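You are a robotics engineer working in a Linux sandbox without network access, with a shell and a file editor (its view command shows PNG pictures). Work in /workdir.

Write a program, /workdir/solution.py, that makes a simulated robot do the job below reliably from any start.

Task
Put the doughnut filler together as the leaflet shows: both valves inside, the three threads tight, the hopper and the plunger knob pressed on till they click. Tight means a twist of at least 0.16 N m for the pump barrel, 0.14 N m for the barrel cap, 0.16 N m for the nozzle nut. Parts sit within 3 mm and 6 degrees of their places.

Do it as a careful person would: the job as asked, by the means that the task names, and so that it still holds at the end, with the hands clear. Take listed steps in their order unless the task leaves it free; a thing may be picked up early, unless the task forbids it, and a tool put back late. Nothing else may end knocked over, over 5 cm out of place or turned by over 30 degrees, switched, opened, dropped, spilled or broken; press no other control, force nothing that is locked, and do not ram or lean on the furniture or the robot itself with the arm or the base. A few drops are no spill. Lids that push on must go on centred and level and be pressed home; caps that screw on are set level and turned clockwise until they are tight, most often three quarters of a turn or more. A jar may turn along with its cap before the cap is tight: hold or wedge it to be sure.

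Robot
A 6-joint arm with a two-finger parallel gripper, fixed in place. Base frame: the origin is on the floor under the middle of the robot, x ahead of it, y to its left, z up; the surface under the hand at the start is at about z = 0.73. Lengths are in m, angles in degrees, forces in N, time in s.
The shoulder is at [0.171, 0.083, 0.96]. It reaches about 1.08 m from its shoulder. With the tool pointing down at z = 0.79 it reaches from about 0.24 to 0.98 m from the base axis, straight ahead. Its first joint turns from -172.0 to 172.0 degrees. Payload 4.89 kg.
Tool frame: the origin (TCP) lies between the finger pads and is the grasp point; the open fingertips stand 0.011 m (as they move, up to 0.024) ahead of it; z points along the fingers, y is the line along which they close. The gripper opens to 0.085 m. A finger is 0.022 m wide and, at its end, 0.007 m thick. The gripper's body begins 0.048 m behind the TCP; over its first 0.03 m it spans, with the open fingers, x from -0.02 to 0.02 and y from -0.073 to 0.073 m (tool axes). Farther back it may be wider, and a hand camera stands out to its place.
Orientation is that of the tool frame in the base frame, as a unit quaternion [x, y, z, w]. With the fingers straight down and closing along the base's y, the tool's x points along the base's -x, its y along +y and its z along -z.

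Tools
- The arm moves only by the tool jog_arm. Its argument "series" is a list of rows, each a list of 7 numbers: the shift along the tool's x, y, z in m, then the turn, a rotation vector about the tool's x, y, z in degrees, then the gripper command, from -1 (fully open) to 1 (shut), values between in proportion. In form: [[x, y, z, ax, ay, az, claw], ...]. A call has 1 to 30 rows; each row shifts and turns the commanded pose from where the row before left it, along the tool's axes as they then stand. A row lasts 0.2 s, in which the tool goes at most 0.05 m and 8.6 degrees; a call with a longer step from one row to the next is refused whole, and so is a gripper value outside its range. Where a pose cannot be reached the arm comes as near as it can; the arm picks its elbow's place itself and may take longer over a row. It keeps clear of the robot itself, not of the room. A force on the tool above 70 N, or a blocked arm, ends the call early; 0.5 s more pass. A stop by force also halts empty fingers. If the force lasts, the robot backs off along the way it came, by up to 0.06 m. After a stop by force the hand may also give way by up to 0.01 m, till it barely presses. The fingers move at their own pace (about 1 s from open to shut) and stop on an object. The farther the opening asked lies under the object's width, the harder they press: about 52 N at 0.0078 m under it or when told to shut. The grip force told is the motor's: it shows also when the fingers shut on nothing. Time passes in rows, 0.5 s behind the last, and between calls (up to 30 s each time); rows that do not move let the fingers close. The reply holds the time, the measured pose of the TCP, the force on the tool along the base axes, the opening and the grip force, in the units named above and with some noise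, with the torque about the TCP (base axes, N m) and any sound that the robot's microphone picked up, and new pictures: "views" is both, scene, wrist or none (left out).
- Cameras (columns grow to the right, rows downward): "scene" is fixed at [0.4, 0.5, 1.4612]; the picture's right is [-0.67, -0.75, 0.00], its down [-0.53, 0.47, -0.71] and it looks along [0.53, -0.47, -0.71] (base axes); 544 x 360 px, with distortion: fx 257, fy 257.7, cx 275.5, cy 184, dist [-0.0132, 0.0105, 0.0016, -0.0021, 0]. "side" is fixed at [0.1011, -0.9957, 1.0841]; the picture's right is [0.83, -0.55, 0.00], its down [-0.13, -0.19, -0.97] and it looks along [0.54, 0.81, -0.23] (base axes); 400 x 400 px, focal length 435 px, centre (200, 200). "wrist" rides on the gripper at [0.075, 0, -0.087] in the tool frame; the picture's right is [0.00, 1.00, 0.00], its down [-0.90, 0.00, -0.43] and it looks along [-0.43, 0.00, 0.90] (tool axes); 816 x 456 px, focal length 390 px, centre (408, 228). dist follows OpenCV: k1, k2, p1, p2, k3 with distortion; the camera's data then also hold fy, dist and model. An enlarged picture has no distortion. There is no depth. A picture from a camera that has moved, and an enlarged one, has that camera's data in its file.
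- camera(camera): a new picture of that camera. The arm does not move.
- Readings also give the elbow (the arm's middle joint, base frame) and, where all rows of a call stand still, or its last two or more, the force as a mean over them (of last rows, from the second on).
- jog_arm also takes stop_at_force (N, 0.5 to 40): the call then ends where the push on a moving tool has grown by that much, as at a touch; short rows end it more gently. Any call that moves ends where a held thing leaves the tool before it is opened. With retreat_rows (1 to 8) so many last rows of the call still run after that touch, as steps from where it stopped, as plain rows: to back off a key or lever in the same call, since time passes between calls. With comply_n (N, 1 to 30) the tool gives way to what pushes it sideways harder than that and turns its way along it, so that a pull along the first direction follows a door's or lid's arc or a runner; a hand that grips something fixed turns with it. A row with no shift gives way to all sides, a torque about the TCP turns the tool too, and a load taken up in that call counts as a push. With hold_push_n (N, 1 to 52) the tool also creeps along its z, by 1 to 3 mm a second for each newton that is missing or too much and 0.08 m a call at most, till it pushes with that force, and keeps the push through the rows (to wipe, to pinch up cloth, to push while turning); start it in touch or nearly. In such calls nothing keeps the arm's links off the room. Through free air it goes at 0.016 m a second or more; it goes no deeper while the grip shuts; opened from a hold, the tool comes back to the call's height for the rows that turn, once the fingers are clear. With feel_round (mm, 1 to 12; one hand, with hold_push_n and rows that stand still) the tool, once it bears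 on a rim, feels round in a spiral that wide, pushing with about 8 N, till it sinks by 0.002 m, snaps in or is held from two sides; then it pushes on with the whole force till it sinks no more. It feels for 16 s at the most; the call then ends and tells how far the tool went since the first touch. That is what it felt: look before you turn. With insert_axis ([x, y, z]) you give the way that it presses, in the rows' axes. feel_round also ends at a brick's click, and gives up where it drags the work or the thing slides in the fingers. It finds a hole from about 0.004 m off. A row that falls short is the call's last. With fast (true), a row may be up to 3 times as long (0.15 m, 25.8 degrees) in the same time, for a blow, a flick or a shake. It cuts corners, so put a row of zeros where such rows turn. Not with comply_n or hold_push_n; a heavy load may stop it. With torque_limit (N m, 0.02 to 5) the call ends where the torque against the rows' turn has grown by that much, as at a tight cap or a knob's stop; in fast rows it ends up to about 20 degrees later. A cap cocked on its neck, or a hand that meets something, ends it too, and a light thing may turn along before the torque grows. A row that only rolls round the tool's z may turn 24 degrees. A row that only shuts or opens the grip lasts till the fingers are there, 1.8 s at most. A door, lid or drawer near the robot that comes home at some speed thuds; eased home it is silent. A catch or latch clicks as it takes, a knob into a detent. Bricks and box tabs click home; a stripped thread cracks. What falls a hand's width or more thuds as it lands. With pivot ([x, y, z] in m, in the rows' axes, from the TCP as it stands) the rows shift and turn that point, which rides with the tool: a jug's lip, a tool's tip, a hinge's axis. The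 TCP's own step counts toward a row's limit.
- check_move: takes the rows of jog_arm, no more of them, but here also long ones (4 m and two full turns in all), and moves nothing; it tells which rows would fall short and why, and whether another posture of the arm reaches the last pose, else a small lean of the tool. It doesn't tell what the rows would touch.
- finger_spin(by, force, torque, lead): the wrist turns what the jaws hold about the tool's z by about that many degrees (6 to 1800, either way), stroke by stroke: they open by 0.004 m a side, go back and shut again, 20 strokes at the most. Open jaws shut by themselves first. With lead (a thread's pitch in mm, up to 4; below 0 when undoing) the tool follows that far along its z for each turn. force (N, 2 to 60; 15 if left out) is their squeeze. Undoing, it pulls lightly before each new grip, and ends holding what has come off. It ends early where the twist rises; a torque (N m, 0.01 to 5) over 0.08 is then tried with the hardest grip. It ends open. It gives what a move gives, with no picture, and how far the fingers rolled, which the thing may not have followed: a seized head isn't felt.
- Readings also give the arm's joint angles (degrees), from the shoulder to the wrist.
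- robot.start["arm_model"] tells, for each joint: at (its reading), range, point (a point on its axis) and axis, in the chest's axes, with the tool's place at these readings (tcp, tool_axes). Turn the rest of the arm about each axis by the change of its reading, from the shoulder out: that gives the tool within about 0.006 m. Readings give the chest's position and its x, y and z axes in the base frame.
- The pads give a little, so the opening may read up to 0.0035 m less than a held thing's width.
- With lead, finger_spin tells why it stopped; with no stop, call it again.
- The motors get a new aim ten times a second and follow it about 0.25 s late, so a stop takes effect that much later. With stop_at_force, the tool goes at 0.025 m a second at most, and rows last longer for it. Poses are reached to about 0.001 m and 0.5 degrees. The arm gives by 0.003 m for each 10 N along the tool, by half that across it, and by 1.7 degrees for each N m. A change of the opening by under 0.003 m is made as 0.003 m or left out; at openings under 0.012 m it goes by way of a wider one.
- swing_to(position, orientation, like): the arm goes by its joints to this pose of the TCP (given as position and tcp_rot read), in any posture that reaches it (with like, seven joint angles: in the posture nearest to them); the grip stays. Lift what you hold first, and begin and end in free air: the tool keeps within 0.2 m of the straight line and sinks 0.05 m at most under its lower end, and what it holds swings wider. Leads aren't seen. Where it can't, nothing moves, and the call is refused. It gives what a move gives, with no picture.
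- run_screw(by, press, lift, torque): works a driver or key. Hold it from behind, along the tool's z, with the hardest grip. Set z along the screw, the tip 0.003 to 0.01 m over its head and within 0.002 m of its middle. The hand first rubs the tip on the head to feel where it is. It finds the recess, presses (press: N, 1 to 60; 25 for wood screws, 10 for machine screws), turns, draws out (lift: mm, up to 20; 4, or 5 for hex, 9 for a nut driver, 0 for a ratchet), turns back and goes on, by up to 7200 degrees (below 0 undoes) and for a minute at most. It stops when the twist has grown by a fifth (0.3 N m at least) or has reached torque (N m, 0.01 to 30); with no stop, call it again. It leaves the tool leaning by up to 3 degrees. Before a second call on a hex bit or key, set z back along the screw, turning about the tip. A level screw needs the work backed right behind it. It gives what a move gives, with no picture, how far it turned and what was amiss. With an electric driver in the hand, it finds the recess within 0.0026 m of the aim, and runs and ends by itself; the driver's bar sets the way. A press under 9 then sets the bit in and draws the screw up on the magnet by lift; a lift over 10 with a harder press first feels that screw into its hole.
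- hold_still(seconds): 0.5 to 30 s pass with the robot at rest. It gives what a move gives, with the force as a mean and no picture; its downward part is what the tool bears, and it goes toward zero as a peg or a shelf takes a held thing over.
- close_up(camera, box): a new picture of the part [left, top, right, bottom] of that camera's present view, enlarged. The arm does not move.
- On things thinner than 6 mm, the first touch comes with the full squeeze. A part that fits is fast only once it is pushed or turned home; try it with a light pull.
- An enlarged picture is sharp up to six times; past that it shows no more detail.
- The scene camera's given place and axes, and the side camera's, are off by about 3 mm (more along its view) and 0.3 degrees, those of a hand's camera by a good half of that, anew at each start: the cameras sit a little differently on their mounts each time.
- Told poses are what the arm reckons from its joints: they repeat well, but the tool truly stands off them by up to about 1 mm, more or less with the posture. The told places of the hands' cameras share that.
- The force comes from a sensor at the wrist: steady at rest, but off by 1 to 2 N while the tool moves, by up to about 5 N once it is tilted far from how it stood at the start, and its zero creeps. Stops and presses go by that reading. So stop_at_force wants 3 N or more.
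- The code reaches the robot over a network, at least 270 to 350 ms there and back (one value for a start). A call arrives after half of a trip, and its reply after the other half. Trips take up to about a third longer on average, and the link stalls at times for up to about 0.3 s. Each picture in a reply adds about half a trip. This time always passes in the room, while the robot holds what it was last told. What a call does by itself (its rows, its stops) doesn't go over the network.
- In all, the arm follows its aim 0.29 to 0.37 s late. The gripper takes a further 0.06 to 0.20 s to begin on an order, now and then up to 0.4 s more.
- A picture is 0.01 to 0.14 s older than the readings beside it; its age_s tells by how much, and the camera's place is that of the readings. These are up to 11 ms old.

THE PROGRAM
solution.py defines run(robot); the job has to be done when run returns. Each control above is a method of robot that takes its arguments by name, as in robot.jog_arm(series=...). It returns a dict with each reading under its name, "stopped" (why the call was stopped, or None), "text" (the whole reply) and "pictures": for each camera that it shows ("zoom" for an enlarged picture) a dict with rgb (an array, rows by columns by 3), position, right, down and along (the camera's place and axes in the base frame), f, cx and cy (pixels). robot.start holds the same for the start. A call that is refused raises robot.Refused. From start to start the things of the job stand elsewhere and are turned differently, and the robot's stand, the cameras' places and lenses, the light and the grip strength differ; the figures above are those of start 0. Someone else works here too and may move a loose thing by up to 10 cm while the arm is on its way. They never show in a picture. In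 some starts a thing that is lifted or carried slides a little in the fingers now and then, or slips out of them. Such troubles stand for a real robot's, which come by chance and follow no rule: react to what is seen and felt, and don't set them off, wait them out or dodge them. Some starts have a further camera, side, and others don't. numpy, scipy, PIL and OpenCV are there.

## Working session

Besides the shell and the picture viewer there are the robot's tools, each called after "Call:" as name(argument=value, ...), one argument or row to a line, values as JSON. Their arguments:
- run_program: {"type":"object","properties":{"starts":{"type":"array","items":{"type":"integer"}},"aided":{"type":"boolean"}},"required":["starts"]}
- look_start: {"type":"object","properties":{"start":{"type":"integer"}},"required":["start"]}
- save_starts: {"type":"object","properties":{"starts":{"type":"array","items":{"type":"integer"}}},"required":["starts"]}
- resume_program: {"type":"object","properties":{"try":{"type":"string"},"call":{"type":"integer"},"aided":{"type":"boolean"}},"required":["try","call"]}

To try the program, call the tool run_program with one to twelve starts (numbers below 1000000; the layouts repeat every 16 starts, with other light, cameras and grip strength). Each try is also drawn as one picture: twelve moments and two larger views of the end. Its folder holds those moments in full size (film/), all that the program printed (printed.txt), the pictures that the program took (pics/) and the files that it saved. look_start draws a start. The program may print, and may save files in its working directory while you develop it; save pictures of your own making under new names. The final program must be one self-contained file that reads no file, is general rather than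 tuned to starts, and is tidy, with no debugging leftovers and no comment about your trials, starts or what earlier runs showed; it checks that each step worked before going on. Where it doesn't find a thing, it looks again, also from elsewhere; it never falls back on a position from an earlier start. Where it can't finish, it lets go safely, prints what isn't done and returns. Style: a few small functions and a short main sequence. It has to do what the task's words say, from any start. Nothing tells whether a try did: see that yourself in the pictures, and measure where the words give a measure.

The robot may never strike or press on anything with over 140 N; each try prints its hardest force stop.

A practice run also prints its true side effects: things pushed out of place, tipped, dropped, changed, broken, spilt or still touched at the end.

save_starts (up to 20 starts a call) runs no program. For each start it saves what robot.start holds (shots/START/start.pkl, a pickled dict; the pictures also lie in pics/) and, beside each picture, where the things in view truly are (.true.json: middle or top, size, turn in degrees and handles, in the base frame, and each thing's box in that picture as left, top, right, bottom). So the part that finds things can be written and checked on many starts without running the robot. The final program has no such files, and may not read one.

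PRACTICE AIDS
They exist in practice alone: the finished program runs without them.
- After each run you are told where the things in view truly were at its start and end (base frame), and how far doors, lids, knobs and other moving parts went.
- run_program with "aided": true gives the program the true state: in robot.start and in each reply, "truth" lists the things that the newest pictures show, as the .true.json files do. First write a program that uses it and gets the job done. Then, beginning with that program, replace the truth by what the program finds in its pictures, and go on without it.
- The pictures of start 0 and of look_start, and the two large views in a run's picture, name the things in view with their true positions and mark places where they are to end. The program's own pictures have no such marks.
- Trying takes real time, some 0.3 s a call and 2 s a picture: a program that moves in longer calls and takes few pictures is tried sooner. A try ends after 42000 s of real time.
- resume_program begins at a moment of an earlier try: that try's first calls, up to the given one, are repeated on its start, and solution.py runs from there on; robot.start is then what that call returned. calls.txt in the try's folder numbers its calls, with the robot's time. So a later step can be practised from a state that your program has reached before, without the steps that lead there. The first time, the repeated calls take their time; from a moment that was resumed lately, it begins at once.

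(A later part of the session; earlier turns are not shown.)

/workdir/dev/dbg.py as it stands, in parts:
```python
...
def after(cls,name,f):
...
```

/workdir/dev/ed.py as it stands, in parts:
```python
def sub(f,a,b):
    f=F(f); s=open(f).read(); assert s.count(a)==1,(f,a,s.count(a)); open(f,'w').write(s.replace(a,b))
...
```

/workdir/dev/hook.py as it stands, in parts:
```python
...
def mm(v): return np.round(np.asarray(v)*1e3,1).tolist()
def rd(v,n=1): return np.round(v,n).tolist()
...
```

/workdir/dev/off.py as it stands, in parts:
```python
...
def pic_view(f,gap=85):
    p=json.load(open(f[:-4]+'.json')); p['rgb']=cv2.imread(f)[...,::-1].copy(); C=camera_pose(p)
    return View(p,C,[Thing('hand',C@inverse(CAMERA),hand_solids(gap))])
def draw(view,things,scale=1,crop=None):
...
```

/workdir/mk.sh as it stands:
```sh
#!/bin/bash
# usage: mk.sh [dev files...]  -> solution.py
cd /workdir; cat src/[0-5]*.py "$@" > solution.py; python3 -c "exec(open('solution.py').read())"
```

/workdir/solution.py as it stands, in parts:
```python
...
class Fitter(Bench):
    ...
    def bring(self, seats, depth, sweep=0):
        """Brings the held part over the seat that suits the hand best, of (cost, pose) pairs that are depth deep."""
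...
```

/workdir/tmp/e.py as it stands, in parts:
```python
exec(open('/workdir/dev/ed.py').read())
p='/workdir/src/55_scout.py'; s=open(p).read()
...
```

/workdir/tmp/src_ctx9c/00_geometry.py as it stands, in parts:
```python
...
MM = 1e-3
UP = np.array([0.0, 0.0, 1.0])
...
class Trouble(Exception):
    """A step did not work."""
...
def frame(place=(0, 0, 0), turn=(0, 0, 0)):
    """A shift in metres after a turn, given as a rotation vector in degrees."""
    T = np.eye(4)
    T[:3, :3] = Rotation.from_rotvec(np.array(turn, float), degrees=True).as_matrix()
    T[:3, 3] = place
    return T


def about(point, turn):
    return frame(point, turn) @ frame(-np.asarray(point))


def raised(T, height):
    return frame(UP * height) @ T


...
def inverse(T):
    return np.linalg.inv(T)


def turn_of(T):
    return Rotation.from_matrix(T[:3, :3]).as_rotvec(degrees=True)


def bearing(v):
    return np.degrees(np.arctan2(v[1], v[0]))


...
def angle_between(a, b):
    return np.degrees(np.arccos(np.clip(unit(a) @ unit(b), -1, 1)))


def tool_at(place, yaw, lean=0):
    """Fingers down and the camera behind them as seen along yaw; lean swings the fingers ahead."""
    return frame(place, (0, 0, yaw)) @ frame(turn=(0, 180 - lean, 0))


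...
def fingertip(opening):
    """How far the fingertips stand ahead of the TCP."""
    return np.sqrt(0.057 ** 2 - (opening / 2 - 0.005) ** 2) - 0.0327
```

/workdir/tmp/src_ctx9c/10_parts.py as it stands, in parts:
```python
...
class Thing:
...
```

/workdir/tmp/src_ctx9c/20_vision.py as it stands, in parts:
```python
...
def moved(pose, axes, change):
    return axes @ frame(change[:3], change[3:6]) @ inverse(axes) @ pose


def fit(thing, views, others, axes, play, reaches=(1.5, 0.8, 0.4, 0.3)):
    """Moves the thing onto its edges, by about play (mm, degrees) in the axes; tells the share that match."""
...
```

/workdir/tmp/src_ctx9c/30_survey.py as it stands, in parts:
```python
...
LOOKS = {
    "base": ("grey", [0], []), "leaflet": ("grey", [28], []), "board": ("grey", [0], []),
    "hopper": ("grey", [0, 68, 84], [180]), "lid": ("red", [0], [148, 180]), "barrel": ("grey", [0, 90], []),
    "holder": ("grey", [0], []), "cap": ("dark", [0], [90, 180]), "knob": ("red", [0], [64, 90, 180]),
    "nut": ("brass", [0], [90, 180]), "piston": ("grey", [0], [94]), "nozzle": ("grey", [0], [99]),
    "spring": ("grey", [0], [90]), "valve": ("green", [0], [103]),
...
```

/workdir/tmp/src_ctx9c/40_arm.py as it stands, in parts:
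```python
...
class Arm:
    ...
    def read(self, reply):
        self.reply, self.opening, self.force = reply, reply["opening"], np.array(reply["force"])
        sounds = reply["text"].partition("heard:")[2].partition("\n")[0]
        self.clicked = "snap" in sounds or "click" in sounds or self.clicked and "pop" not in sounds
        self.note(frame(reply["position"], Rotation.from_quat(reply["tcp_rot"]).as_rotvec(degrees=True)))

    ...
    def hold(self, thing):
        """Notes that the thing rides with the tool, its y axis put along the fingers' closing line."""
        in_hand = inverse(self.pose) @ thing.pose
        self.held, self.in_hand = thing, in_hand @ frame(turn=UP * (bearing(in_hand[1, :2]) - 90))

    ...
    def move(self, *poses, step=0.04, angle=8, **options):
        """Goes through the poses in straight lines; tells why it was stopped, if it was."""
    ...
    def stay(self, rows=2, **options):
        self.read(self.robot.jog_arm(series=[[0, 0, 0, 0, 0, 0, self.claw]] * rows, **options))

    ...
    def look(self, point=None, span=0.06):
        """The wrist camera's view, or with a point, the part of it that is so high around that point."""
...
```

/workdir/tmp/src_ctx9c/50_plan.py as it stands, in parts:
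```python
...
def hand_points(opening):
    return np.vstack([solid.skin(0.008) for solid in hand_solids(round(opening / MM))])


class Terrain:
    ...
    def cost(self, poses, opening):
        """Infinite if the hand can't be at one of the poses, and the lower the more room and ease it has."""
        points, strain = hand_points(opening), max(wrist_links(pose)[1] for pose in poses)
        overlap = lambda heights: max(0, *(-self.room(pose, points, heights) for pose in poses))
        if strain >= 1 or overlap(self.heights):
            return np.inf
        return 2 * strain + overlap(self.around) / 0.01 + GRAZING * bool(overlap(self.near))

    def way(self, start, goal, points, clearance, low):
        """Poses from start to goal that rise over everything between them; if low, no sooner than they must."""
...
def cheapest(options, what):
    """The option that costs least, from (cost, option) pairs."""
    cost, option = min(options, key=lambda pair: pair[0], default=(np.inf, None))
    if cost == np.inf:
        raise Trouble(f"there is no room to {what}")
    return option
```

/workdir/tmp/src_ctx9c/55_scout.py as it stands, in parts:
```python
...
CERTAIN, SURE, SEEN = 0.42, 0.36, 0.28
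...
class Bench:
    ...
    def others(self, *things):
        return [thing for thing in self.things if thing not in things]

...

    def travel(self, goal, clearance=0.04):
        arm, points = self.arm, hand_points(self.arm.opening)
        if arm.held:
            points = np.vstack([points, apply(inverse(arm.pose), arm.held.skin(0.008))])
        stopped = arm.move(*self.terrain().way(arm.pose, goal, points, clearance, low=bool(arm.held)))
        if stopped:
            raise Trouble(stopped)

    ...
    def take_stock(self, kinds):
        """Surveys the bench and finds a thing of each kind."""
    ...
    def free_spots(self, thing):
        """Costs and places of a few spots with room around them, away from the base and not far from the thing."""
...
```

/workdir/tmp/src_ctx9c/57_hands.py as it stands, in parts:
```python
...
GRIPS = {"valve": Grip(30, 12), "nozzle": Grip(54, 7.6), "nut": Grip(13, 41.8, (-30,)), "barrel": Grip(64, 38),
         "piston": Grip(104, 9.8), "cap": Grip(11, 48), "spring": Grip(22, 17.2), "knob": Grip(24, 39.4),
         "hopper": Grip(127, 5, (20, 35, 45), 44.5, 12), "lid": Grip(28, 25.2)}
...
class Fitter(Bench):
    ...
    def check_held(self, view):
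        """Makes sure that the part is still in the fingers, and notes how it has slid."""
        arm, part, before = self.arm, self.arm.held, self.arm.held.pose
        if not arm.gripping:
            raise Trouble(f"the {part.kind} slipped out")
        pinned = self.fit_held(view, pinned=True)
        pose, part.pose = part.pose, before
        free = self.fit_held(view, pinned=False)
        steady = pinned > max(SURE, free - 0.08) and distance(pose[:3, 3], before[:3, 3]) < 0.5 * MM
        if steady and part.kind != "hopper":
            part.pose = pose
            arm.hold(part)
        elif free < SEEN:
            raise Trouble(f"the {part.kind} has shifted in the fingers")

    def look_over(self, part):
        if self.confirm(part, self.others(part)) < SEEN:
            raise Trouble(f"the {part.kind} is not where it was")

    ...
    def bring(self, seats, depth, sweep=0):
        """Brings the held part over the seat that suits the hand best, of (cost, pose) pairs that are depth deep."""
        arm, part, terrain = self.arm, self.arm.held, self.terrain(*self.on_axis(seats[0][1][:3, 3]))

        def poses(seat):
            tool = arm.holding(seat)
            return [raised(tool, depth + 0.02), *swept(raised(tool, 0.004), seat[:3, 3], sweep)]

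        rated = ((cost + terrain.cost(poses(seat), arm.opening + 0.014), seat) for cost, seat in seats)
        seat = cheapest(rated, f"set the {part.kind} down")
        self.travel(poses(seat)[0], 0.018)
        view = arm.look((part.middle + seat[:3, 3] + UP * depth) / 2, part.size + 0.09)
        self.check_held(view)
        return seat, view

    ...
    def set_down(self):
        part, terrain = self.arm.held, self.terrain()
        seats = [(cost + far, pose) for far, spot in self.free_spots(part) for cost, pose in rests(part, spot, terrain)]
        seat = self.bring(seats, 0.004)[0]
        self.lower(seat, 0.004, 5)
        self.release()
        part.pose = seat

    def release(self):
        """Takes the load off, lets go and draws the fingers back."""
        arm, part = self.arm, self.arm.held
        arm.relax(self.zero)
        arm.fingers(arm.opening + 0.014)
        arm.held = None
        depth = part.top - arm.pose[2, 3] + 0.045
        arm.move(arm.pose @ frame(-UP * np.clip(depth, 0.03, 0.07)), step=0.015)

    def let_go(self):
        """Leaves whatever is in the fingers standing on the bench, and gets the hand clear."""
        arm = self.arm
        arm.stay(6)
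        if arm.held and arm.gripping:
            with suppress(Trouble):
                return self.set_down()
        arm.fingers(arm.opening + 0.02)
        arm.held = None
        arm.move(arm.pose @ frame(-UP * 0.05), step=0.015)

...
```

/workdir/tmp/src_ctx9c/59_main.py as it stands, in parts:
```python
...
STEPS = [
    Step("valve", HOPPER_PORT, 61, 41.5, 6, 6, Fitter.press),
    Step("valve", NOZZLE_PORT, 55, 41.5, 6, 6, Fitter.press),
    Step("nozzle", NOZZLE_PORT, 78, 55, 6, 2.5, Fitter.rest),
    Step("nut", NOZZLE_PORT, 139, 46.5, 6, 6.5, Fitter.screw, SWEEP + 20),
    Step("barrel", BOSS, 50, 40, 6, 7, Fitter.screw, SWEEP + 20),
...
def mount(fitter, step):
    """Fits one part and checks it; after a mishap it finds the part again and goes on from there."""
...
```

```bash
cd /workdir; cat src/00_geometry.py | sed -n 1,140p; cat dev/dbg.py dev/k1.py dev/r1.py dev/r2.py dev/hook.py; grep -n "def rest_tilts" -A22 src/30_survey.py
```

```text
"""Puts the doughnut filler together, finding and checking every part with the wrist camera."""
from collections import Counter, namedtuple
from contextlib import suppress
from functools import cache, lru_cache
from itertools import islice, product

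import cv2
import numpy as np
from scipy.spatial.transform import Rotation

MM = 1e-3
UP = np.array([0.0, 0.0, 1.0])
BENCH = 0.73


class Trouble(Exception):
    """A step did not work."""


# ---------------------------------------------------------------- frames (4 x 4 matrices)

def unit(v):
    return v / (np.linalg.norm(v, axis=-1, keepdims=True) + 1e-12)


def frame(place=(0, 0, 0), turn=(0, 0, 0)):
    """A shift in metres after a turn, given as a rotation vector in degrees."""
    T = np.eye(4)
    T[:3, :3] = Rotation.from_rotvec(np.array(turn, float), degrees=True).as_matrix()
    T[:3, 3] = place
    return T


def about(point, turn):
    return frame(point, turn) @ frame(-np.asarray(point))


def raised(T, height):
    return frame(UP * height) @ T


def apply(T, points):
    return points @ T[:3, :3].T + T[:3, 3]


def inverse(T):
    return np.linalg.inv(T)


def turn_of(T):
    return Rotation.from_matrix(T[:3, :3]).as_rotvec(degrees=True)


def bearing(v):
    return np.degrees(np.arctan2(v[1], v[0]))


def distance(a, b):
    return np.linalg.norm(a - b)


def wrap(angle):
    return (angle + 180) % 360 - 180


def angle_between(a, b):
    return np.degrees(np.arccos(np.clip(unit(a) @ unit(b), -1, 1)))


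def tool_at(place, yaw, lean=0):
    """Fingers down and the camera behind them as seen along yaw; lean swings the fingers ahead."""
    return frame(place, (0, 0, yaw)) @ frame(turn=(0, 180 - lean, 0))


def between(A, B, step, angle):
    """Evenly spaced poses from just after A up to B."""
    shift, turn = B[:3, 3] - A[:3, 3], turn_of(inverse(A) @ B)
    n = max(1, int(np.ceil(max(np.linalg.norm(shift) / step, np.linalg.norm(turn) / angle) - 1e-6)))
    return [frame(shift * k / n) @ A @ frame(turn=turn * k / n) for k in range(1, n + 1)]


# ---------------------------------------------------------------- solids (given in mm)

class Lathe:
    """A body of revolution about z; its outline lists (radius, height) corners."""

    def __init__(self, outline, x=0):
        self.outline = np.array(outline) * MM
        self.origin = np.array([x * MM, 0, 0])
        self.sides = list(zip(self.outline, np.roll(self.outline, -1, 0)))

    def ring(self, r, z, angles):
        return np.stack(np.broadcast_arrays(r * np.cos(angles), r * np.sin(angles), z), -1) + self.origin

    def hides(self, points, eye):
        """Whether the way from each point to the eye crosses the surface."""
        p, d = points - self.origin, eye - points
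        hidden = np.zeros(len(p), bool)
        for (r, z), (r2, z2) in self.sides:
            slope = (r2 - r) / (z2 - z or 1e-6)
            radius, growth = r + slope * (p[:, 2] - z), slope * d[:, 2]
            a = d[:, 0] ** 2 + d[:, 1] ** 2 - growth ** 2
            b = p[:, 0] * d[:, 0] + p[:, 1] * d[:, 1] - radius * growth
            square = b ** 2 - a * (p[:, 0] ** 2 + p[:, 1] ** 2 - radius ** 2)
            for t in (-b + np.outer((-1, 1), np.sqrt(np.abs(square)))) / (a + 1e-15):
                share = (p[:, 2] + t * d[:, 2] - z) / (z2 - z or 1e-6)
                hidden |= (square > 0) & (t > 0.003) & (t < 1) & (share > 0) & (share < 1)
        return hidden

    @cache
    def skin(self, gap):
        return np.vstack([self.ring(r, z, np.linspace(0, 2 * np.pi, int(2 * np.pi * r / gap) + 2))
                          for a, b in self.sides for r, z in np.linspace(a, b, int(np.hypot(*(b - a)) / gap) + 2)])

    def edges(self, eye):
        """Points and tangents of the corner circles and of the outline lines seen from the eye."""
        eye = eye - self.origin
        for (r, z), (r2, z2) in self.sides:
            if r > 0:
                angles = np.linspace(0, 2 * np.pi, int(np.clip(6000 * r, 30, 100)), endpoint=False)
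                yield self.ring(r, z, angles), self.ring(1, 0, angles + np.pi / 2) - self.origin
            if r > 0 and abs(z2 - z) > 2 * MM:
                cosine = (r + (r2 - r) * (eye[2] - z) / (z2 - z)) / np.hypot(*eye[:2])
                for side in (-1, 1) if abs(cosine) < 1 else ():
                    angle = np.arctan2(eye[1], eye[0]) + side * np.arccos(cosine)
                    yield line(self.ring(r, z, angle), self.ring(r2, z2, angle), 1.2 * MM)


class Box:
    def __init__(self, x, y, z):
        self.low, self.high = np.sort([x, y, z]).T * MM
        self.corners = np.array([(a, b, c) for a in x for b in y for c in z]) * MM

    def hides(self, points, eye):
        enters, leaves = np.sort([(side - points) / (eye - points + 1e-12) for side in (self.low, self.high)], 0)
        return (np.maximum(enters.max(1), 0) + 0.002 < leaves.min(1)) & (leaves.min(1) < 1)

    @cache
    def skin(self, gap):
        axes = [np.linspace(a, b, int((b - a) / gap) + 2) for a, b in zip(self.low, self.high)]


# ================= dev logging (not part of the final program)
import sys
LOG=open('log.txt','w') if __name__!='__main__' else None
def log(*a):
    print(*a,file=LOG,flush=True)
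def after(cls,name,f):
    g=getattr(cls,name)
    def w(self,*a,**k):
        try: r=g(self,*a,**k)
        except Trouble as e:
            if not getattr(e,'seen',0): log('  !!',name,e)
            e.seen=1; raise
        f(self,r,*a,**k); return r
    setattr(cls,name,w)
def st(arm): return f"t{arm.reply['time']:.0f} z{mm(arm.pose[2,3]-BENCH)} F{rd(arm.force)} w{mm(arm.opening)}/{arm.reply['finger_force']:.0f}"
_fit=fit; QUIET=[0]; VIEWS=[]; KEEP=()
def fit(thing,views,others,axes,play,reaches=(1.5,0.8,0.4,0.3)):
    p0,a0=thing.at(0),thing.axis; sc=_fit(thing,views,others,axes,play,reaches)
    if not QUIET[0]:
        f=sys._getframe(1)
        while f.f_code.co_name in('settle','follow_base','fit_held','<lambda>','<listcomp>','w'): f=f.f_back
        who=f.f_code.co_name
        if thing.kind!='base' or sc<0.4 or distance(p0,thing.at(0))>0.001: shot(views[0],[thing],thing.kind+'_'+who)
        log(f'   fit#{SHOT[0]}',thing.kind,who,rd(sc,2),'moved',mm(thing.at(0)-p0),rd(angle_between(a0,thing.axis)),'tilt',rd(angle_between(UP,thing.axis)),'z',mm(thing.at(0)[2]-BENCH))
        if thing.kind in KEEP: VIEWS.append((thing.kind,who,thing.pose,[(v.rgb,v.lens,v.pose,v.hand[0].pose) for v in views])); pickle.dump(VIEWS,open('views.pkl','wb'))
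    return sc
_find=Survey.find
def find(self,kind,known,fallen=False):
    QUIET[0]=1; r=_find(self,kind,known,fallen); QUIET[0]=0
    log('  find',kind,rd(r[0],2),r[1] and (mm(r[1].middle),rd(angle_between(UP,r[1].axis),0)),len(self.views)); return r
Survey.find=find
_match=Survey.match
def match(self,thing,known):
    q=QUIET[0]; QUIET[0]=1; r=_match(self,thing,known); QUIET[0]=q
    if not q and r<0.2: log('  gone',thing.kind,rd(r,2))
    return r
Survey.match=match
_saw=settle_any_way
def settle_any_way(thing,views,others):
    QUIET[0]=1; p0=thing.middle; sc=_saw(thing,views,others); QUIET[0]=0; shot(views[0],[thing],thing.kind+'_confirm')
    log(f'   fit#{SHOT[0]}',thing.kind,'confirm',rd(sc,2),'at',mm(thing.middle),'moved',mm(distance(p0,thing.middle)),'tilt',rd(angle_between(UP,thing.axis)),'colour',has_colour(thing,views,FITTER[0].tint)); return sc
def rdlog(s,r,reply):
    e=extra(s)
    if reply.get('stopped') or any(w in reply['text'] for w in('sound','click','thud','crack','hear','short','felt','sank')): log('    ~',st(s),e.replace('mean force','mf')[:300])
after(Arm,'read',rdlog)
after(Fitter,'grasp',lambda s,r,p,*a:log(' grasp',p.kind,st(s.arm),'inhand',mm(s.arm.in_hand[:3,3]),'lean',rd(angle_between(-UP,s.arm.pose[:3,2]),0)))
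after(Fitter,'lower',lambda s,r,seat,*a:log(' lower gap',mm((s.arm.held.at(0)-seat[:3,3])[2]),'off',mm((s.arm.held.at(0)-seat[:3,3])[:2]),'tilt',rd(angle_between(UP,seat[:3,2]),0),st(s.arm)))
after(Fitter,'check',lambda s,r,p,step,*a:log('CHECK',p.kind,r,rd(s.gap(p,step)),'tilt',rd(angle_between(UP,p.axis)),st(s.arm)))
after(Fitter,'tighten',lambda s,r,*a:log(' tighten',r))
after(Arm,'push',lambda s,r,f,**k:log(' push',f,'feel' if k else '',st(s),'foot',s.held and mm(s.held.at(0)[2]-BENCH),'' if s.reply['stopped'] else extra(s)[:200]))
after(Bench,'take_stock',lambda s,r,k:(log('STOCK mount',mm(apply(s.arm.mount,UP*0.04)-UP*0.04),rd(turn_of(s.arm.mount),2)),keep_state(s)))
after(Fitter,'nudge',lambda s,r,p:log(' dragged',p.kind,mm(p.middle),st(s.arm)))
for n in('insert','regrip','fetch','find_again','let_go'): after(Fitter,n,lambda *a:None)
def turnlog(s,r,point,deg,rate,*a,**k):
    if deg>0:
        L=np.r_[s.force,s.reply['ft_torque']+np.cross(s.pose[:3,3]-point,s.force)]-FITTER[0].zero
        log(f'    turn {deg:.1f} yaw {bearing(s.pose[:3,1]):.1f} z{mm(s.pose[2,3]-BENCH)} F{rd(L[:3])} T{rd(L[3:],2)}')
after(Arm,'turn',turnlog)
FITTER=[]; after(Bench,'__init__',lambda s,r,robot:FITTER.append(s))
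def keep_state(f):
    n=len(f.mounted); log(f'STATE {n} time',f.arm.reply['time'])
    pickle.dump(dict(things=[(t.kind,t.pose) for t in f.things],mounted=[f.things.index(t) for t in f.mounted],clutter=f.clutter,tint=f.tint,surface=f.surface,mount=f.arm.mount,camera=f.arm.camera),open(f'state{n}.pkl','wb'))
def load_state(f,S):
    f.things=[Thing(*t) for t in S['things']]; f.base=f.things[0]; f.mounted=[f.things[i] for i in S['mounted']]
    f.clutter,f.tint,f.surface,f.arm.mount,f.arm.camera=S['clutter'],S['tint'],S['surface'],S['mount'],S['camera']
_mount=mount
def mount(f,step):
    _mount(f,step); keep_state(f)
KEEP=()


# resume after a drop: the part's place is taken from the log, then it is looked for
def run(robot):
    s,n,xy,count=CASE
    S=pickle.load(open(f'/workdir/runs/{s}/state{n}.pkl','rb'))
    if 'pictures' not in robot.start or 'wrist' not in robot.start['pictures']:
        robot.start['pictures']=robot.camera(camera='wrist')['pictures']
    fitter=Fitter(robot); load_state(fitter,S)
    part=fitter.spare(STEPS[n].kind); part.pose=frame((*xy,BENCH))
    try:
        fitter.find_again(part)
        for step in STEPS[n:n+count]: mount(fitter, step)
    except (Trouble, robot.Refused) as trouble:
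        fitter.let_go()
        print(f"Stopped: {trouble}.")
CASE=('042_start177',3,(0.663,-0.158),1)


# ================= dev helpers
import pickle,time
NAMES={'base':'filler base','nozzle':'filling nozzle','nut':'nozzle nut','barrel':'pump barrel','cap':'barrel cap','spring':'return spring','knob':'plunger knob','lid':'hopper lid','holder':'piston holder','board':'draining board'}
KINDS={NAMES.get(k,k):k for k in SOLIDS}
def middle_of(t):
    s=apply(inverse(t.pose),t.skin(0.01)); return apply(t.pose,(s.min(0)+s.max(0))/2)
def from_truth(x):
    k=KINDS[x['name']]; t=Thing(k,frame(turn=(0,0,x['yaw']))@frame(turn=(0,x['tilt'],0)))
    t.pose=frame(np.array(x['centre'])-middle_of(t))@t.pose
    return t
SHOT=[0]
def shot(view,things,tag):
    im=view.rgb[...,::-1].copy()
    for t in things:
        P,_=visible_edges(view,t,[o for o in things if o is not t])
        for u in view.pixels(P): cv2.circle(im,(int(u[0]*16),int(u[1]*16)),14,(255,0,255),-1,cv2.LINE_AA,4)
    SHOT[0]+=1; cv2.imwrite(f'o{SHOT[0]:03d}_{tag}.jpg',im,[1,92])
def mm(v): return np.round(np.asarray(v)*1e3,1).tolist()
def rd(v,n=1): return np.round(v,n).tolist()
def extra(arm):
    skip=('time','position','tcp_rot','force','ft_torque','opening','finger_force','joint angles','elbow','chest','joints allow')
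    return ' | '.join(l for l in arm.reply['text'].split('\n') if l and not l.startswith(skip))[:400].replace('the force on the tool changed by as much as was asked; the commanded pose now lies on the row\'s line, as far along as the tool got','F')
def state(arm,tag):
    print(tag,'z',mm(arm.pose[2,3]-BENCH),'F',rd(arm.force),'T',rd(arm.reply['ft_torque'],3),'w',mm(arm.opening),arm.reply['finger_force'],extra(arm))
91:def rest_tilts(kind):
92-    return LOOKS[kind][1] + LOOKS[kind][2]
93-
94-
95-def resting(kind, tilt):
96-    """The thing lying on the bench at this tilt, with its middle over the origin."""
97-    thing = Thing(kind, frame(turn=(0, tilt, 0)))
98-    low, high = np.percentile(thing.skin(0.004), (0, 100), 0)
99-    return frame(-(low + high) / 2 * (1, 1, 0) + UP * (BENCH - low[2])) @ thing.pose
100-
101-
102-def ring_around(points):
103-    """Spots just outside these points as seen from above, about as many to each side."""
104-    corners = points[cv2.convexHull(np.float32(points[:, :2]), returnPoints=False)[:, 0]]
105-    sides = zip(corners, np.roll(corners, -1, 0))
106-    ring = np.vstack([line(a, b, CELL)[0] + 2 * CELL * unit(np.cross(b - a, UP)) for a, b in sides])
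107-    bearings = bearing(((ring - (ring.min(0) + ring.max(0)) / 2)[:, :2] / np.ptp(ring[:, :2], axis=0)).T)
108-    return ring[[np.argmin(np.abs(wrap(bearings - b))) for b in range(0, 360, 9)]]
109-
110-
111-def settle(thing, views, others, reaches=(1.5, 0.8, 0.4, 0.3)):
112-    """Fits a thing that rests on something."""
113-    play = (5, 5, 0.02, 0.02, 0.02, 5) if abs(thing.axis[2]) > 0.9999 else (5, 5, 0.5, 3, 3, 8)
```

```bash
cd /workdir; cat runs/042_start176/printed.txt; grep -n -B12 -A12 "has shifted" runs/042_start176/log.txt | cut -c1-200; sed -n 140,200p src/00_geometry.py; sed -n 1,30p src/30_survey.py
cat > dev/t_pivot.py <<'E'
exec(open('/workdir/dev/off.py').read())
import time
R='runs/047_start193/pics/'
v=pic_view(R+'1081_zoom.png',5); H=v.hand[0].pose
grip=GRIPS['hopper']
best=None
for side in (44.5,-44.5):
    tool=tool_at(UP*grip.height*MM,0,45)@frame((0,side*MM,grip.inset*MM-fingertip(5*MM)))
    t=Thing('hopper',H@inverse(tool))
    axes=frame(H[:3,3],(0,0,bearing(H[:3,1])-90))@frame(-UP*0.01)
    s=fit(t,[v],[],axes,(2,1,3,1,5,1),(5,3,1.5,.8,.4,.3)); print(side,s)
    if best is None or s>best[0]: best=(s,t)
t=best[1]; inhand=inverse(H)@t.pose; ims=[draw(v,[t])]
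for n in ('1085','1089'):
    v=pic_view(R+n+'_zoom.png',5); H=v.hand[0].pose; res=[]
    t0=time.time()
    for a in range(-90,91,15):
        pad=H@frame(UP*(fingertip(5*MM)-0.006))
        g=Thing('hopper',about(pad[:3,3],H[:3,1]*a)@H@inhand)
        s=fit(g,[v],[],pad,(4,1,4,2,8,2),(12,8,5,3,1.5,.8,.4,.3)); res.append((s,a,g))
        print(n,a,round(s,2),rd(turn_of(inverse(H)@g.pose@inverse(inhand)),0),mm((inverse(H)@g.pose@frame(UP*.131))[:3,3]))
    print(time.time()-t0)
    ims.append(draw(v,[max(res,key=lambda r:r[0])[2]]))
cv2.imwrite('tmp/piv.png',np.vstack(ims))
E
python3 dev/t_pivot.py
```

```text
nut: the fingers missed the nut
hopper: the hopper has shifted in the fingers
lid: the lid slipped out
269-   fit#82 knob check 0.62 moved [0.5, -0.4, -4.9] 2.1 tilt 2.2 z 153.1
270-   fit#83 knob check 0.63 moved [0.5, -0.4, -9.9] 2.1 tilt 2.2 z 153.1
271-CHECK knob True 0.1 tilt 2.2 t1938 z234.4 F[1.1, 0.4, -1.4] w85.1/0
272-STATE 9 time 1938.1
273-   fit#84 hopper confirm 0.47 at [666.1, 130.0, 776.1] moved 1.4 tilt 82.3 colour True
274-   fit#85 hopper grasp 0.69 moved [-0.1, 0.1, -0.7] 0.3 tilt 82.0 z 36.6
275-   fit#86 hopper grasp 0.64 moved [-0.9, -1.0, 0.7] 0.9 tilt 81.5 z 36.8
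276- grasp hopper t1978 z63.7 F[1.6, 2.7, -4.1] w5.7/43 inhand [91.2, -44.5, 102.5] lean 37.0
277-   fit#87 hopper check_held 0.68 moved [0.2, -0.0, -0.0] 0.0 tilt 81.1 z 66.1
278-   fit#88 hopper check_held 0.69 moved [0.3, -0.2, -0.1] 0.1 tilt 81.1 z 66.0
279-   fit#89 hopper check_held 0.18 moved [-0.2, -0.2, -0.0] 0.0 tilt 0.5 z 100.6
280-   fit#90 hopper check_held 0.2 moved [15.5, -10.1, -0.0] 6.1 tilt 6.0 z 100.6
281:  !! insert the hopper has shifted in the fingers
282-   fit#91 hopper check_held 0.2 moved [-0.6, -0.9, -0.0] 0.0 tilt 0.2 z 23.8
283-   fit#92 hopper check_held 0.81 moved [6.8, -16.1, -2.9] 8.4 tilt 8.2 z 20.8
284-    ~ t2028 z144.9 F[0.4, 2.7, -4.5] w4.2/42 stopped in row 7: F
285- lower gap -0.2 off [1.1, 1.0] tilt 0.0 t2028 z144.9 F[0.4, 2.7, -4.5] w4.2/42
286-   fit#92 base check 0.65 moved [0.1, -0.5, -0.0] 0.0 tilt 0.1 z -0.0
287-   fit#93 hopper check 0.2 moved [0.1, 0.7, -2.6] 0.7 tilt 0.7 z 47.8
288-   fit#94 hopper check 0.19 moved [-0.6, 0.3, -4.5] 1.3 tilt 1.2 z 50.9
289-CHECK hopper False -50.4 tilt 0.0 t2046 z230.8 F[1.5, 0.5, -0.7] w84.7/0
290-  find hopper 0.65 ([399.1, -350.0, 795.5], 0.0) 4
291-   fit#95 hopper confirm 0.74 at [399.2, -350.0, 795.5] moved 0.1 tilt 0.0 colour True
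292-   fit#96 hopper grasp 0.77 moved [-0.3, -0.1, 0.0] 0.0 tilt 0.0 z 0.0
293-   fit#97 hopper grasp 0.76 moved [2.5, 0.6, 0.5] 1.5 tilt 1.3 z 0.2
        axes = [np.linspace(a, b, int((b - a) / gap) + 2) for a, b in zip(self.low, self.high)]
        points = np.stack(np.meshgrid(*axes), -1).reshape(-1, 3)
        return points[((points == self.low) | (points == self.high)).any(1)]

    def edges(self, eye):
        pairs = [(i, i + bit) for i in range(8) for bit in (1, 2, 4) if not i & bit]
        return [line(self.corners[i], self.corners[j], 5 * MM) for i, j in pairs]


def line(a, b, gap):
    n = int(np.linalg.norm(b - a) / gap) + 2
    return a + np.outer((np.arange(n) + 0.5) / n, b - a), np.tile(unit(b - a), (n, 1))


@cache
def hand_solids(gap):
    """The gripper, so many mm open, with its camera, in the tool frame."""
    half, tip = gap / 2, fingertip(gap * MM) / MM
    solids = [Box((-20, 20), (-55 - 0.45 * half, 55 + 0.45 * half), (-95, -48)), Box((-40, 40), (-40, 40), (-200, -95)),
              Box((-56, -30), (-15, 15), (-120, -78)), Box((38, 102), (-16, 16), (-125, -78))]
    for side in (-1, 1):
        solids += [Box((-11, 11), (side * (half + 0.3), side * (half + 7.5)), (tip - 38, tip)),
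                   Box((-11, 11), (side * (half + 7), side * (half + 13)), (tip - 38, tip - 6)),
                   Box((-20, 20), (side * (half + 2), side * (half + 32)), (-48, tip - 36))]
    return solids


def fingertip(opening):
    """How far the fingertips stand ahead of the TCP."""
    return np.sqrt(0.057 ** 2 - (opening / 2 - 0.005) ** 2) - 0.0327


# ---------------------------------------------------------------- finding the things on the bench

CELL, LAYER = 0.004, 0.008
CORNER, CELLS = np.array([0.0, -0.95, BENCH]), (480, 300)
COLOURS = ["grey", "dark", "red", "brass", "green"]

# Colour, and the tilts at which a thing rests on the bench; the first ones are the usual ones.
LOOKS = {
    "base": ("grey", [0], []), "leaflet": ("grey", [28], []), "board": ("grey", [0], []),
    "hopper": ("grey", [0, 68, 84], [180]), "lid": ("red", [0], [148, 180]), "barrel": ("grey", [0, 90], []),
    "holder": ("grey", [0], []), "cap": ("dark", [0], [90, 180]), "knob": ("red", [0], [64, 90, 180]),
    "nut": ("brass", [0], [90, 180]), "piston": ("grey", [0], [94]), "nozzle": ("grey", [0], [99]),
    "spring": ("grey", [0], [90]), "valve": ("green", [0], [103]),
}

# Tilts at which a long part may lean on something after a fall.
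PROPPED = {"piston": [55, 68, 80, 108], "nozzle": [70, 85, 115], "barrel": [60, 75]}

# Where in another thing a part may stand.
STANDS = {("piston", "holder"): [(0, 0, 4)], ("hopper", "board"): [(13, -45, 6.5), (-13, 45, 6.5)],
          ("valve", "board"): [(13, -45, 4), (-13, 45, 4)]}


def ramp(value, zero, one):
    return np.clip((value - zero) / (one - zero), 0, 1)


def tints(rgb):
44.5 0.7202102298135576
-44.5 0.2440541224692477
1085 -90 0.35 [2.0, -88.0, -1.0] [9.9, -46.6, 8.7]
1085 -75 0.45 [2.0, -64.0, -1.0] [4.7, -45.0, 2.8]
1085 -60 0.33 [2.0, -56.0, -1.0] [2.8, -44.4, 0.4]
1085 -45 0.27 [2.0, -51.0, -1.0] [2.4, -44.9, 4.2]
1085 -30 0.24 [2.0, -46.0, -1.0] [2.2, -45.1, 8.0]
1085 -15 0.26 [2.0, -18.0, 0.0] [7.9, -45.7, 9.4]
1085 0 0.27 [2.0, -5.0, -0.0] [2.8, -45.5, 9.5]
1085 15 0.28 [-0.0, 29.0, -1.0] [-16.5, -45.5, 14.4]
1085 30 0.29 [-0.0, 32.0, -2.0] [-15.6, -45.4, 15.3]
1085 45 0.32 [0.0, 38.0, -2.0] [-12.1, -45.5, 17.1]
1085 60 0.36 [-0.0, 54.0, -1.0] [-10.7, -45.8, 19.8]
1085 75 0.33 [0.0, 80.0, 0.0] [-15.0, -46.4, 21.6]
1085 90 0.47 [0.0, 103.0, -3.0] [-14.4, -43.6, 30.9]
0.5907769203186035
1089 -90 0.42 [-1.0, -91.0, -1.0] [5.7, -46.5, 13.8]
1089 -75 0.7 [-0.0, -73.0, -1.0] [1.4, -45.6, 7.7]
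1089 -60 0.29 [-1.0, -54.0, -1.0] [-3.4, -45.8, 9.9]
1089 -45 0.24 [0.0, -48.0, -2.0] [-4.2, -45.2, 11.3]
1089 -30 0.26 [-2.0, -39.0, -1.0] [-3.0, -44.5, 15.6]
1089 -15 0.22 [-0.0, -22.0, 0.0] [0.6, -44.7, 10.4]
1089 0 0.22 [-0.0, -4.0, 1.0] [3.7, -44.9, 12.5]
1089 15 0.25 [-1.0, 23.0, -0.0] [-10.5, -44.4, 16.9]
1089 30 0.29 [-1.0, 40.0, -1.0] [-10.8, -44.3, 19.0]
1089 45 0.31 [-1.0, 44.0, -1.0] [-8.8, -44.3, 19.5]
1089 60 0.34 [-1.0, 55.0, -0.0] [-6.0, -44.6, 22.0]
1089 75 0.31 [0.0, 76.0, 1.0] [-9.0, -46.0, 17.3]
1089 90 0.3 [0.0, 91.0, -3.0] [-11.6, -44.5, 25.9]
0.5537233352661133
```

View /workdir/tmp/piv.png

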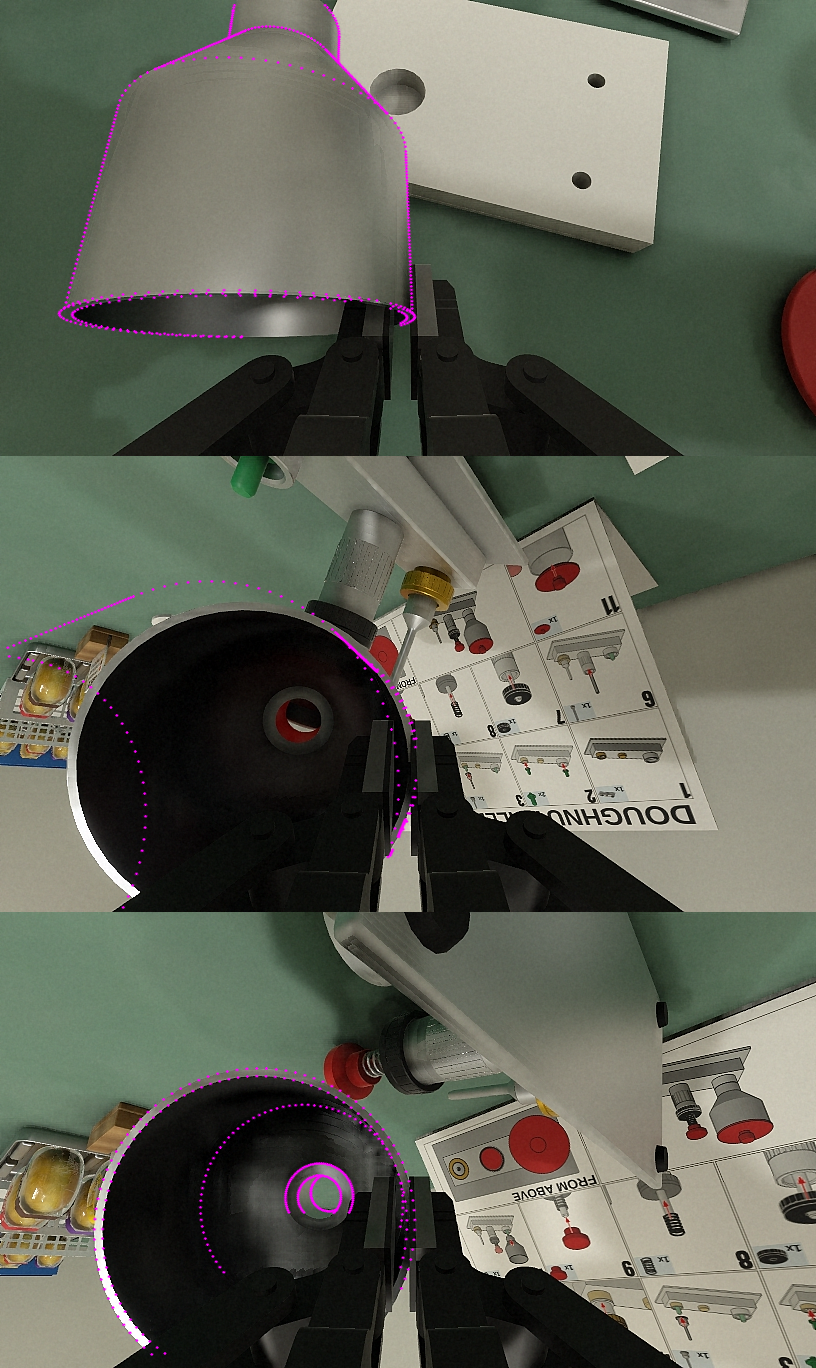

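```bash
cd /workdir; cat dev/ed.py; cat > tmp/e1.py <<'E'
exec(open('/workdir/dev/ed.py').read())
sub('55','''    def travel(self, goal, clearance=0.04):
        arm, points = self.arm, hand_points(self.arm.opening)
''','''    def travel(self, goal, clearance=0.04, share=1):
        """Goes to the goal, or this share of the way there."""
        arm, points = self.arm, hand_points(self.arm.opening)
''')
sub('55','''        stopped = arm.move(*self.terrain().way(arm.pose, goal, points, clearance, low=bool(arm.held)))
        if stopped:
''','''        way = self.terrain().way(arm.pose, goal, points, clearance, low=bool(arm.held))
        if stopped := arm.move(*way[:round(len(way) * share)]):
''')
sub('57','''    def look_over(self, part):
''','''    def find_in_hand(self):
        """Looks for the held part, which may have swung round between the pads; tells whether it is sure of it."""
        arm, part, view = self.arm, self.arm.held, self.arm.look()
        pads, swings = arm.pose @ frame(UP * (fingertip(arm.opening) - 0.006)), np.arange(-90, 91, 10)
        guesses = [Thing(part.kind, moved(part.pose, pads, (0, 0, 0, 0, swing, 0))) for swing in swings]
        for reaches in (10, 7, 5, 3), (5, 3, 1.5, 0.8, 0.4, 0.3):
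            scores = [fit(guess, [view], self.others(part), pads, (4, 1, 4, 2, 8, 2), reaches) for guess in guesses]
        scores -= 0.18 * (swings != 0)
        if sure := max(scores) > SURE:
            part.pose = guesses[np.argmax(scores)].pose
            arm.hold(part)
        return sure

    def look_over(self, part):
''')
sub('57','''        self.travel(poses(seat)[0], 0.018)
        view = arm.look((part''','''        for stages_left in (4, 3, 2) if angle_between(part.axis, seat[:3, 2]) > 30 else ():
            self.travel(poses(seat)[0], 0.018, 1 / stages_left)
            self.check_held(arm.look(part.middle, part.size + 0.07))
        self.travel(poses(seat)[0], 0.018)
        view = arm.look((part''')
sub('57','''    def release(self):
''','''    def lower_unseen(self):
        """Carries a part that sits in the fingers in an unknown way high to a free spot and lowers it till it bears."""
        arm, size, terrain = self.arm, self.arm.held.size, self.terrain()
        spot = next(self.free_spots(arm.held))[1]
        poses = [tool_at(spot + UP * 0.026, yaw) for yaw in range(0, 360, 20)]
        low = cheapest(((terrain.cost([pose], arm.opening + 0.02), pose) for pose in poses), "set anything down")
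        self.travel(raised(low, size), size)
        arm.move(low, step=0.003, stop_at_force=5)

    def release(self):
''')
sub('57','''        """Leaves whatever is in the fingers standing on the bench, and gets the hand clear."""
        arm = self.arm
        arm.stay(6)
        if arm.held and arm.gripping:
            with suppress(Trouble):
                return self.set_down()
''','''        """Leaves whatever is in the fingers on the bench, and gets the hand clear."""
        arm = self.arm
        arm.stay(6)
        for _ in range(3):
            if arm.held and arm.gripping and self.find_in_hand():
                with suppress(Trouble):
                    return self.set_down()
        if arm.held and arm.gripping:
            with suppress(Trouble):
                self.lower_unseen()
''')
E
python3 tmp/e1.py
cat > dev/t_pivot2.py <<'E'
exec(open('/workdir/dev/off.py').read())
import types
R='runs/047_start193/pics/'
v=pic_view(R+'1081_zoom.png',5); H=v.hand[0].pose
grip=GRIPS['hopper']
tool=tool_at(UP*grip.height*MM,0,45)@frame((0,44.5*MM,grip.inset*MM-fingertip(5*MM)))
t=Thing('hopper',H@inverse(tool))
axes=frame(H[:3,3],(0,0,bearing(H[:3,1])-90))@frame(-UP*0.01)
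fit(t,[v],[],axes,(2,1,3,1,5,1),(5,3,1.5,.8,.4,.3)); inhand=inverse(H)@t.pose
ims=[]
_f=fit; LOG=[]
def fit(*a):
    s=_f(*a); LOG.append(round(s,2)); return s
for n in ('1081','1085','1089'):
    v=pic_view(R+n+'_zoom.png',5); H=v.hand[0].pose; part=Thing('hopper',H@inhand)
    arm=types.SimpleNamespace(held=part,pose=H,opening=0.005,look=lambda:v,hold=lambda p:None)
    me=types.SimpleNamespace(arm=arm,others=lambda *a:[])
    print(n,Fitter.find_in_hand(me),rd(turn_of(inverse(H)@part.pose@inverse(inhand)),0),[float(x) for x in LOG[-19:]])
    ims.append(draw(v,[part]))
cv2.imwrite('tmp/piv.png',np.vstack(ims[1:]))
E
python3 dev/t_pivot2.py
```

```text
def sub(f,a,b):
    f=F(f); s=open(f).read(); assert s.count(a)==1,(f,a,s.count(a)); open(f,'w').write(s.replace(a,b))
def between(f,a,b,new):
    f=F(f); s=open(f).read(); i=s.index(a); j=s.index(b,i) if b else len(s); open(f,'w').write(s[:i]+new+s[j:])
def F(f):
    import glob
    return glob.glob(f'/workdir/src/{f}*.py')[0] if isinstance(f,str) and f.isdigit() else f
1081 True [0.0, 0.0, -0.0] [0.14, 0.12, 0.11, 0.11, 0.13, 0.17, 0.23, 0.72, 0.72, 0.72, 0.72, 0.72, 0.72, 0.72, 0.32, 0.33, 0.31, 0.3, 0.3]
1085 False [-0.0, -0.0, 0.0] [0.34, 0.35, 0.35, 0.33, 0.28, 0.26, 0.28, 0.28, 0.26, 0.28, 0.25, 0.29, 0.31, 0.32, 0.35, 0.36, 0.29, 0.38, 0.38]
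1089 True [-0.0, -73.0, -1.0] [0.4, 0.7, 0.69, 0.29, 0.27, 0.24, 0.27, 0.22, 0.21, 0.23, 0.21, 0.29, 0.3, 0.32, 0.31, 0.36, 0.28, 0.3, 0.38]
```

View /workdir/tmp/piv.png

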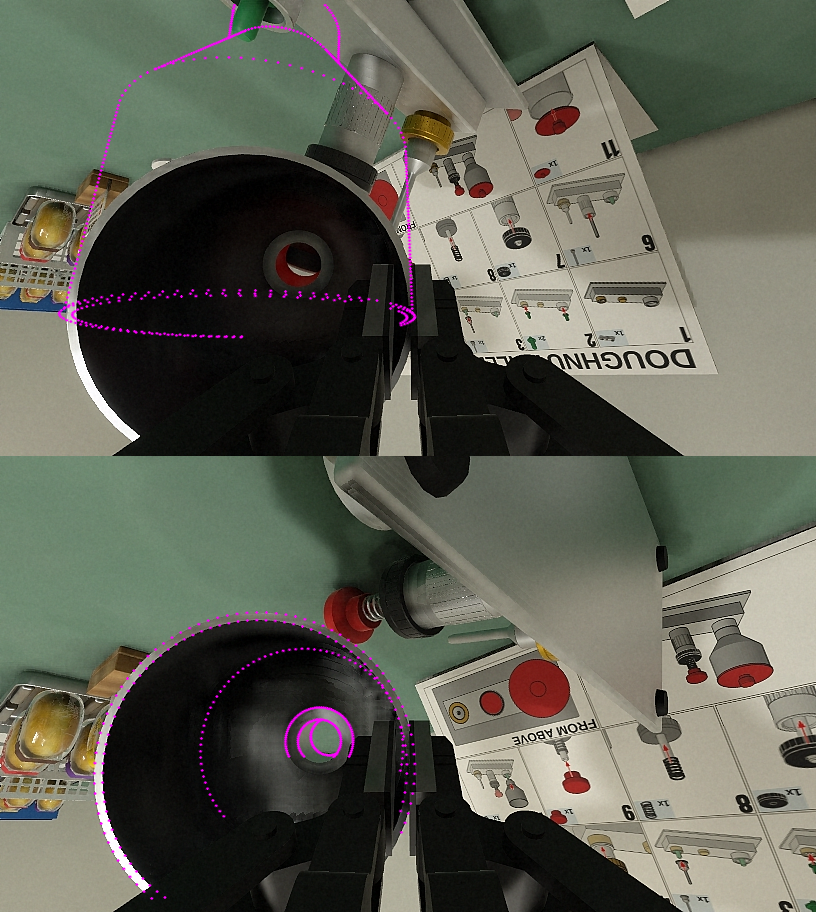

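```bash
cd /workdir; python3 - <<'E'
import glob,re,collections,numpy as np
S=collections.defaultdict(list)
for f in sorted(glob.glob('runs/04[1-6]_start*/log.txt')):
    L=[l.split() for l in open(f) if ' check_held ' in l and 'fit#' in l]
    for a,b in zip(L[::2],L[1::2]):
        if a[1]==b[1]: S[a[1]].append((max(float(a[3]),float(b[3])),f.split('/')[1],b[0]))
for k,v in S.items():
    v.sort(); print(k,len(v),'median',v[len(v)//2][0],v[:4])
E
```

```text
valve 66 median 0.67 [(0.53, '041_start173', 'fit#13'), (0.56, '041_start168', 'fit#13'), (0.58, '042_start175', 'fit#6'), (0.59, '041_start168', 'fit#7')]
nozzle 30 median 0.66 [(0.56, '041_start173', 'fit#19'), (0.56, '046_start184', 'fit#23'), (0.59, '041_start168', 'fit#19'), (0.6, '046_start183', 'fit#22')]
nut 43 median 0.84 [(0.7, '045_start177', 'fit#16'), (0.72, '043_start177', 'fit#87'), (0.73, '044_start177', 'fit#13'), (0.73, '045_start177', 'fit#14')]
barrel 69 median 0.71 [(0.46, '042_start179', 'fit#29'), (0.48, '041_start168', 'fit#37'), (0.59, '041_start166', 'fit#34'), (0.61, '042_start175', 'fit#41')]
piston 24 median 0.74 [(0.58, '041_start173', 'fit#43'), (0.64, '041_start172', 'fit#71'), (0.65, '046_start183', 'fit#53'), (0.66, '042_start180', 'fit#57')]
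cap 21 median 0.79 [(0.69, '046_start184', 'fit#86'), (0.69, '046_start186', 'fit#79'), (0.69, '046_start186', 'fit#81'), (0.7, '046_start183', 'fit#76')]
spring 22 median 0.66 [(0.56, '046_start184', 'fit#95'), (0.58, '041_start171', 'fit#65'), (0.61, '046_start184', 'fit#93'), (0.62, '042_start174', 'fit#65')]
knob 24 median 0.64 [(0.59, '041_start171', 'fit#71'), (0.6, '042_start174', 'fit#71'), (0.6, '042_start179', 'fit#73'), (0.6, '046_start184', 'fit#103')]
hopper 44 median 0.75 [(0.2, '042_start176', 'fit#91'), (0.6, '041_start173', 'fit#85'), (0.67, '046_start186', 'fit#107'), (0.67, '046_start188', 'fit#100')]
lid 26 median 0.71 [(0.43, '042_start180', 'fit#118'), (0.63, '041_start170', 'fit#95'), (0.64, '046_start186', 'fit#115'), (0.67, '042_start175', 'fit#101')]
```

```bash
cd /workdir; cat > tmp/e1.py <<'E'
exec(open('/workdir/dev/ed.py').read())
sub('57','''        elif free < SEEN:
''','''        elif free < SURE:
''')
E
python3 tmp/e1.py
python3 - <<'E'
import cv2,glob
for s in ('041_start161','042_start178','041_start170'):
    im=cv2.imread(f'runs/{s}/pics/000_wrist.png'); print(s, im.mean())
E
cat > dev/blind.py <<'E'


# practice only: on three known starts, pretend that the pose of a held part is lost
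_run=run
def run(robot):
    mean=robot.start['pictures']['wrist']['rgb'].mean()
    if not any(abs(mean-m)<0.02 for m in MEANS): return _run(robot)
    print('test of the blind set-down')
    fitter=Fitter(robot); fitter.take_stock([*list(LOOKS)[1:], "valve"])
    count=Counter(); _ch,_fh=Fitter.check_held,Fitter.find_in_hand
    def check_held(self,view):
        k=self.arm.held.kind; count[k]+=1
        if count[k]==2 or count[k]==12: raise Trouble('test trouble')
        _ch(self,view)
    def find_in_hand(self):
        k=self.arm.held.kind
        if count[k]==2: return False
        r=_fh(self); log(' find_in_hand',r); return r
    Fitter.check_held,Fitter.find_in_hand=check_held,find_in_hand
    after(Fitter,'lower_unseen',lambda s,r:log(' unseen',st(s.arm)))
    try:
        for n in (9,4,2):
            mount(fitter,STEPS[n])
    except (Trouble, robot.Refused) as trouble:
        print(f"Stopped: {trouble}.")
E
```

```text
041_start161 93.60519865841073
042_start178 94.61809318025456
041_start170 102.39342714424951
```

```bash
cd /workdir; sed -i 's/for n in (9,4,2)/for n in (2,4,9)/' dev/blind.py; echo "MEANS=(93.605,94.618,102.393)" >> dev/blind.py; ./mk.sh dev/hook.py dev/dbg.py dev/k1.py dev/blind.py; python3 -c "import ast;ast.parse(open('solution.py').read())"
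```

```text
(no output)
```

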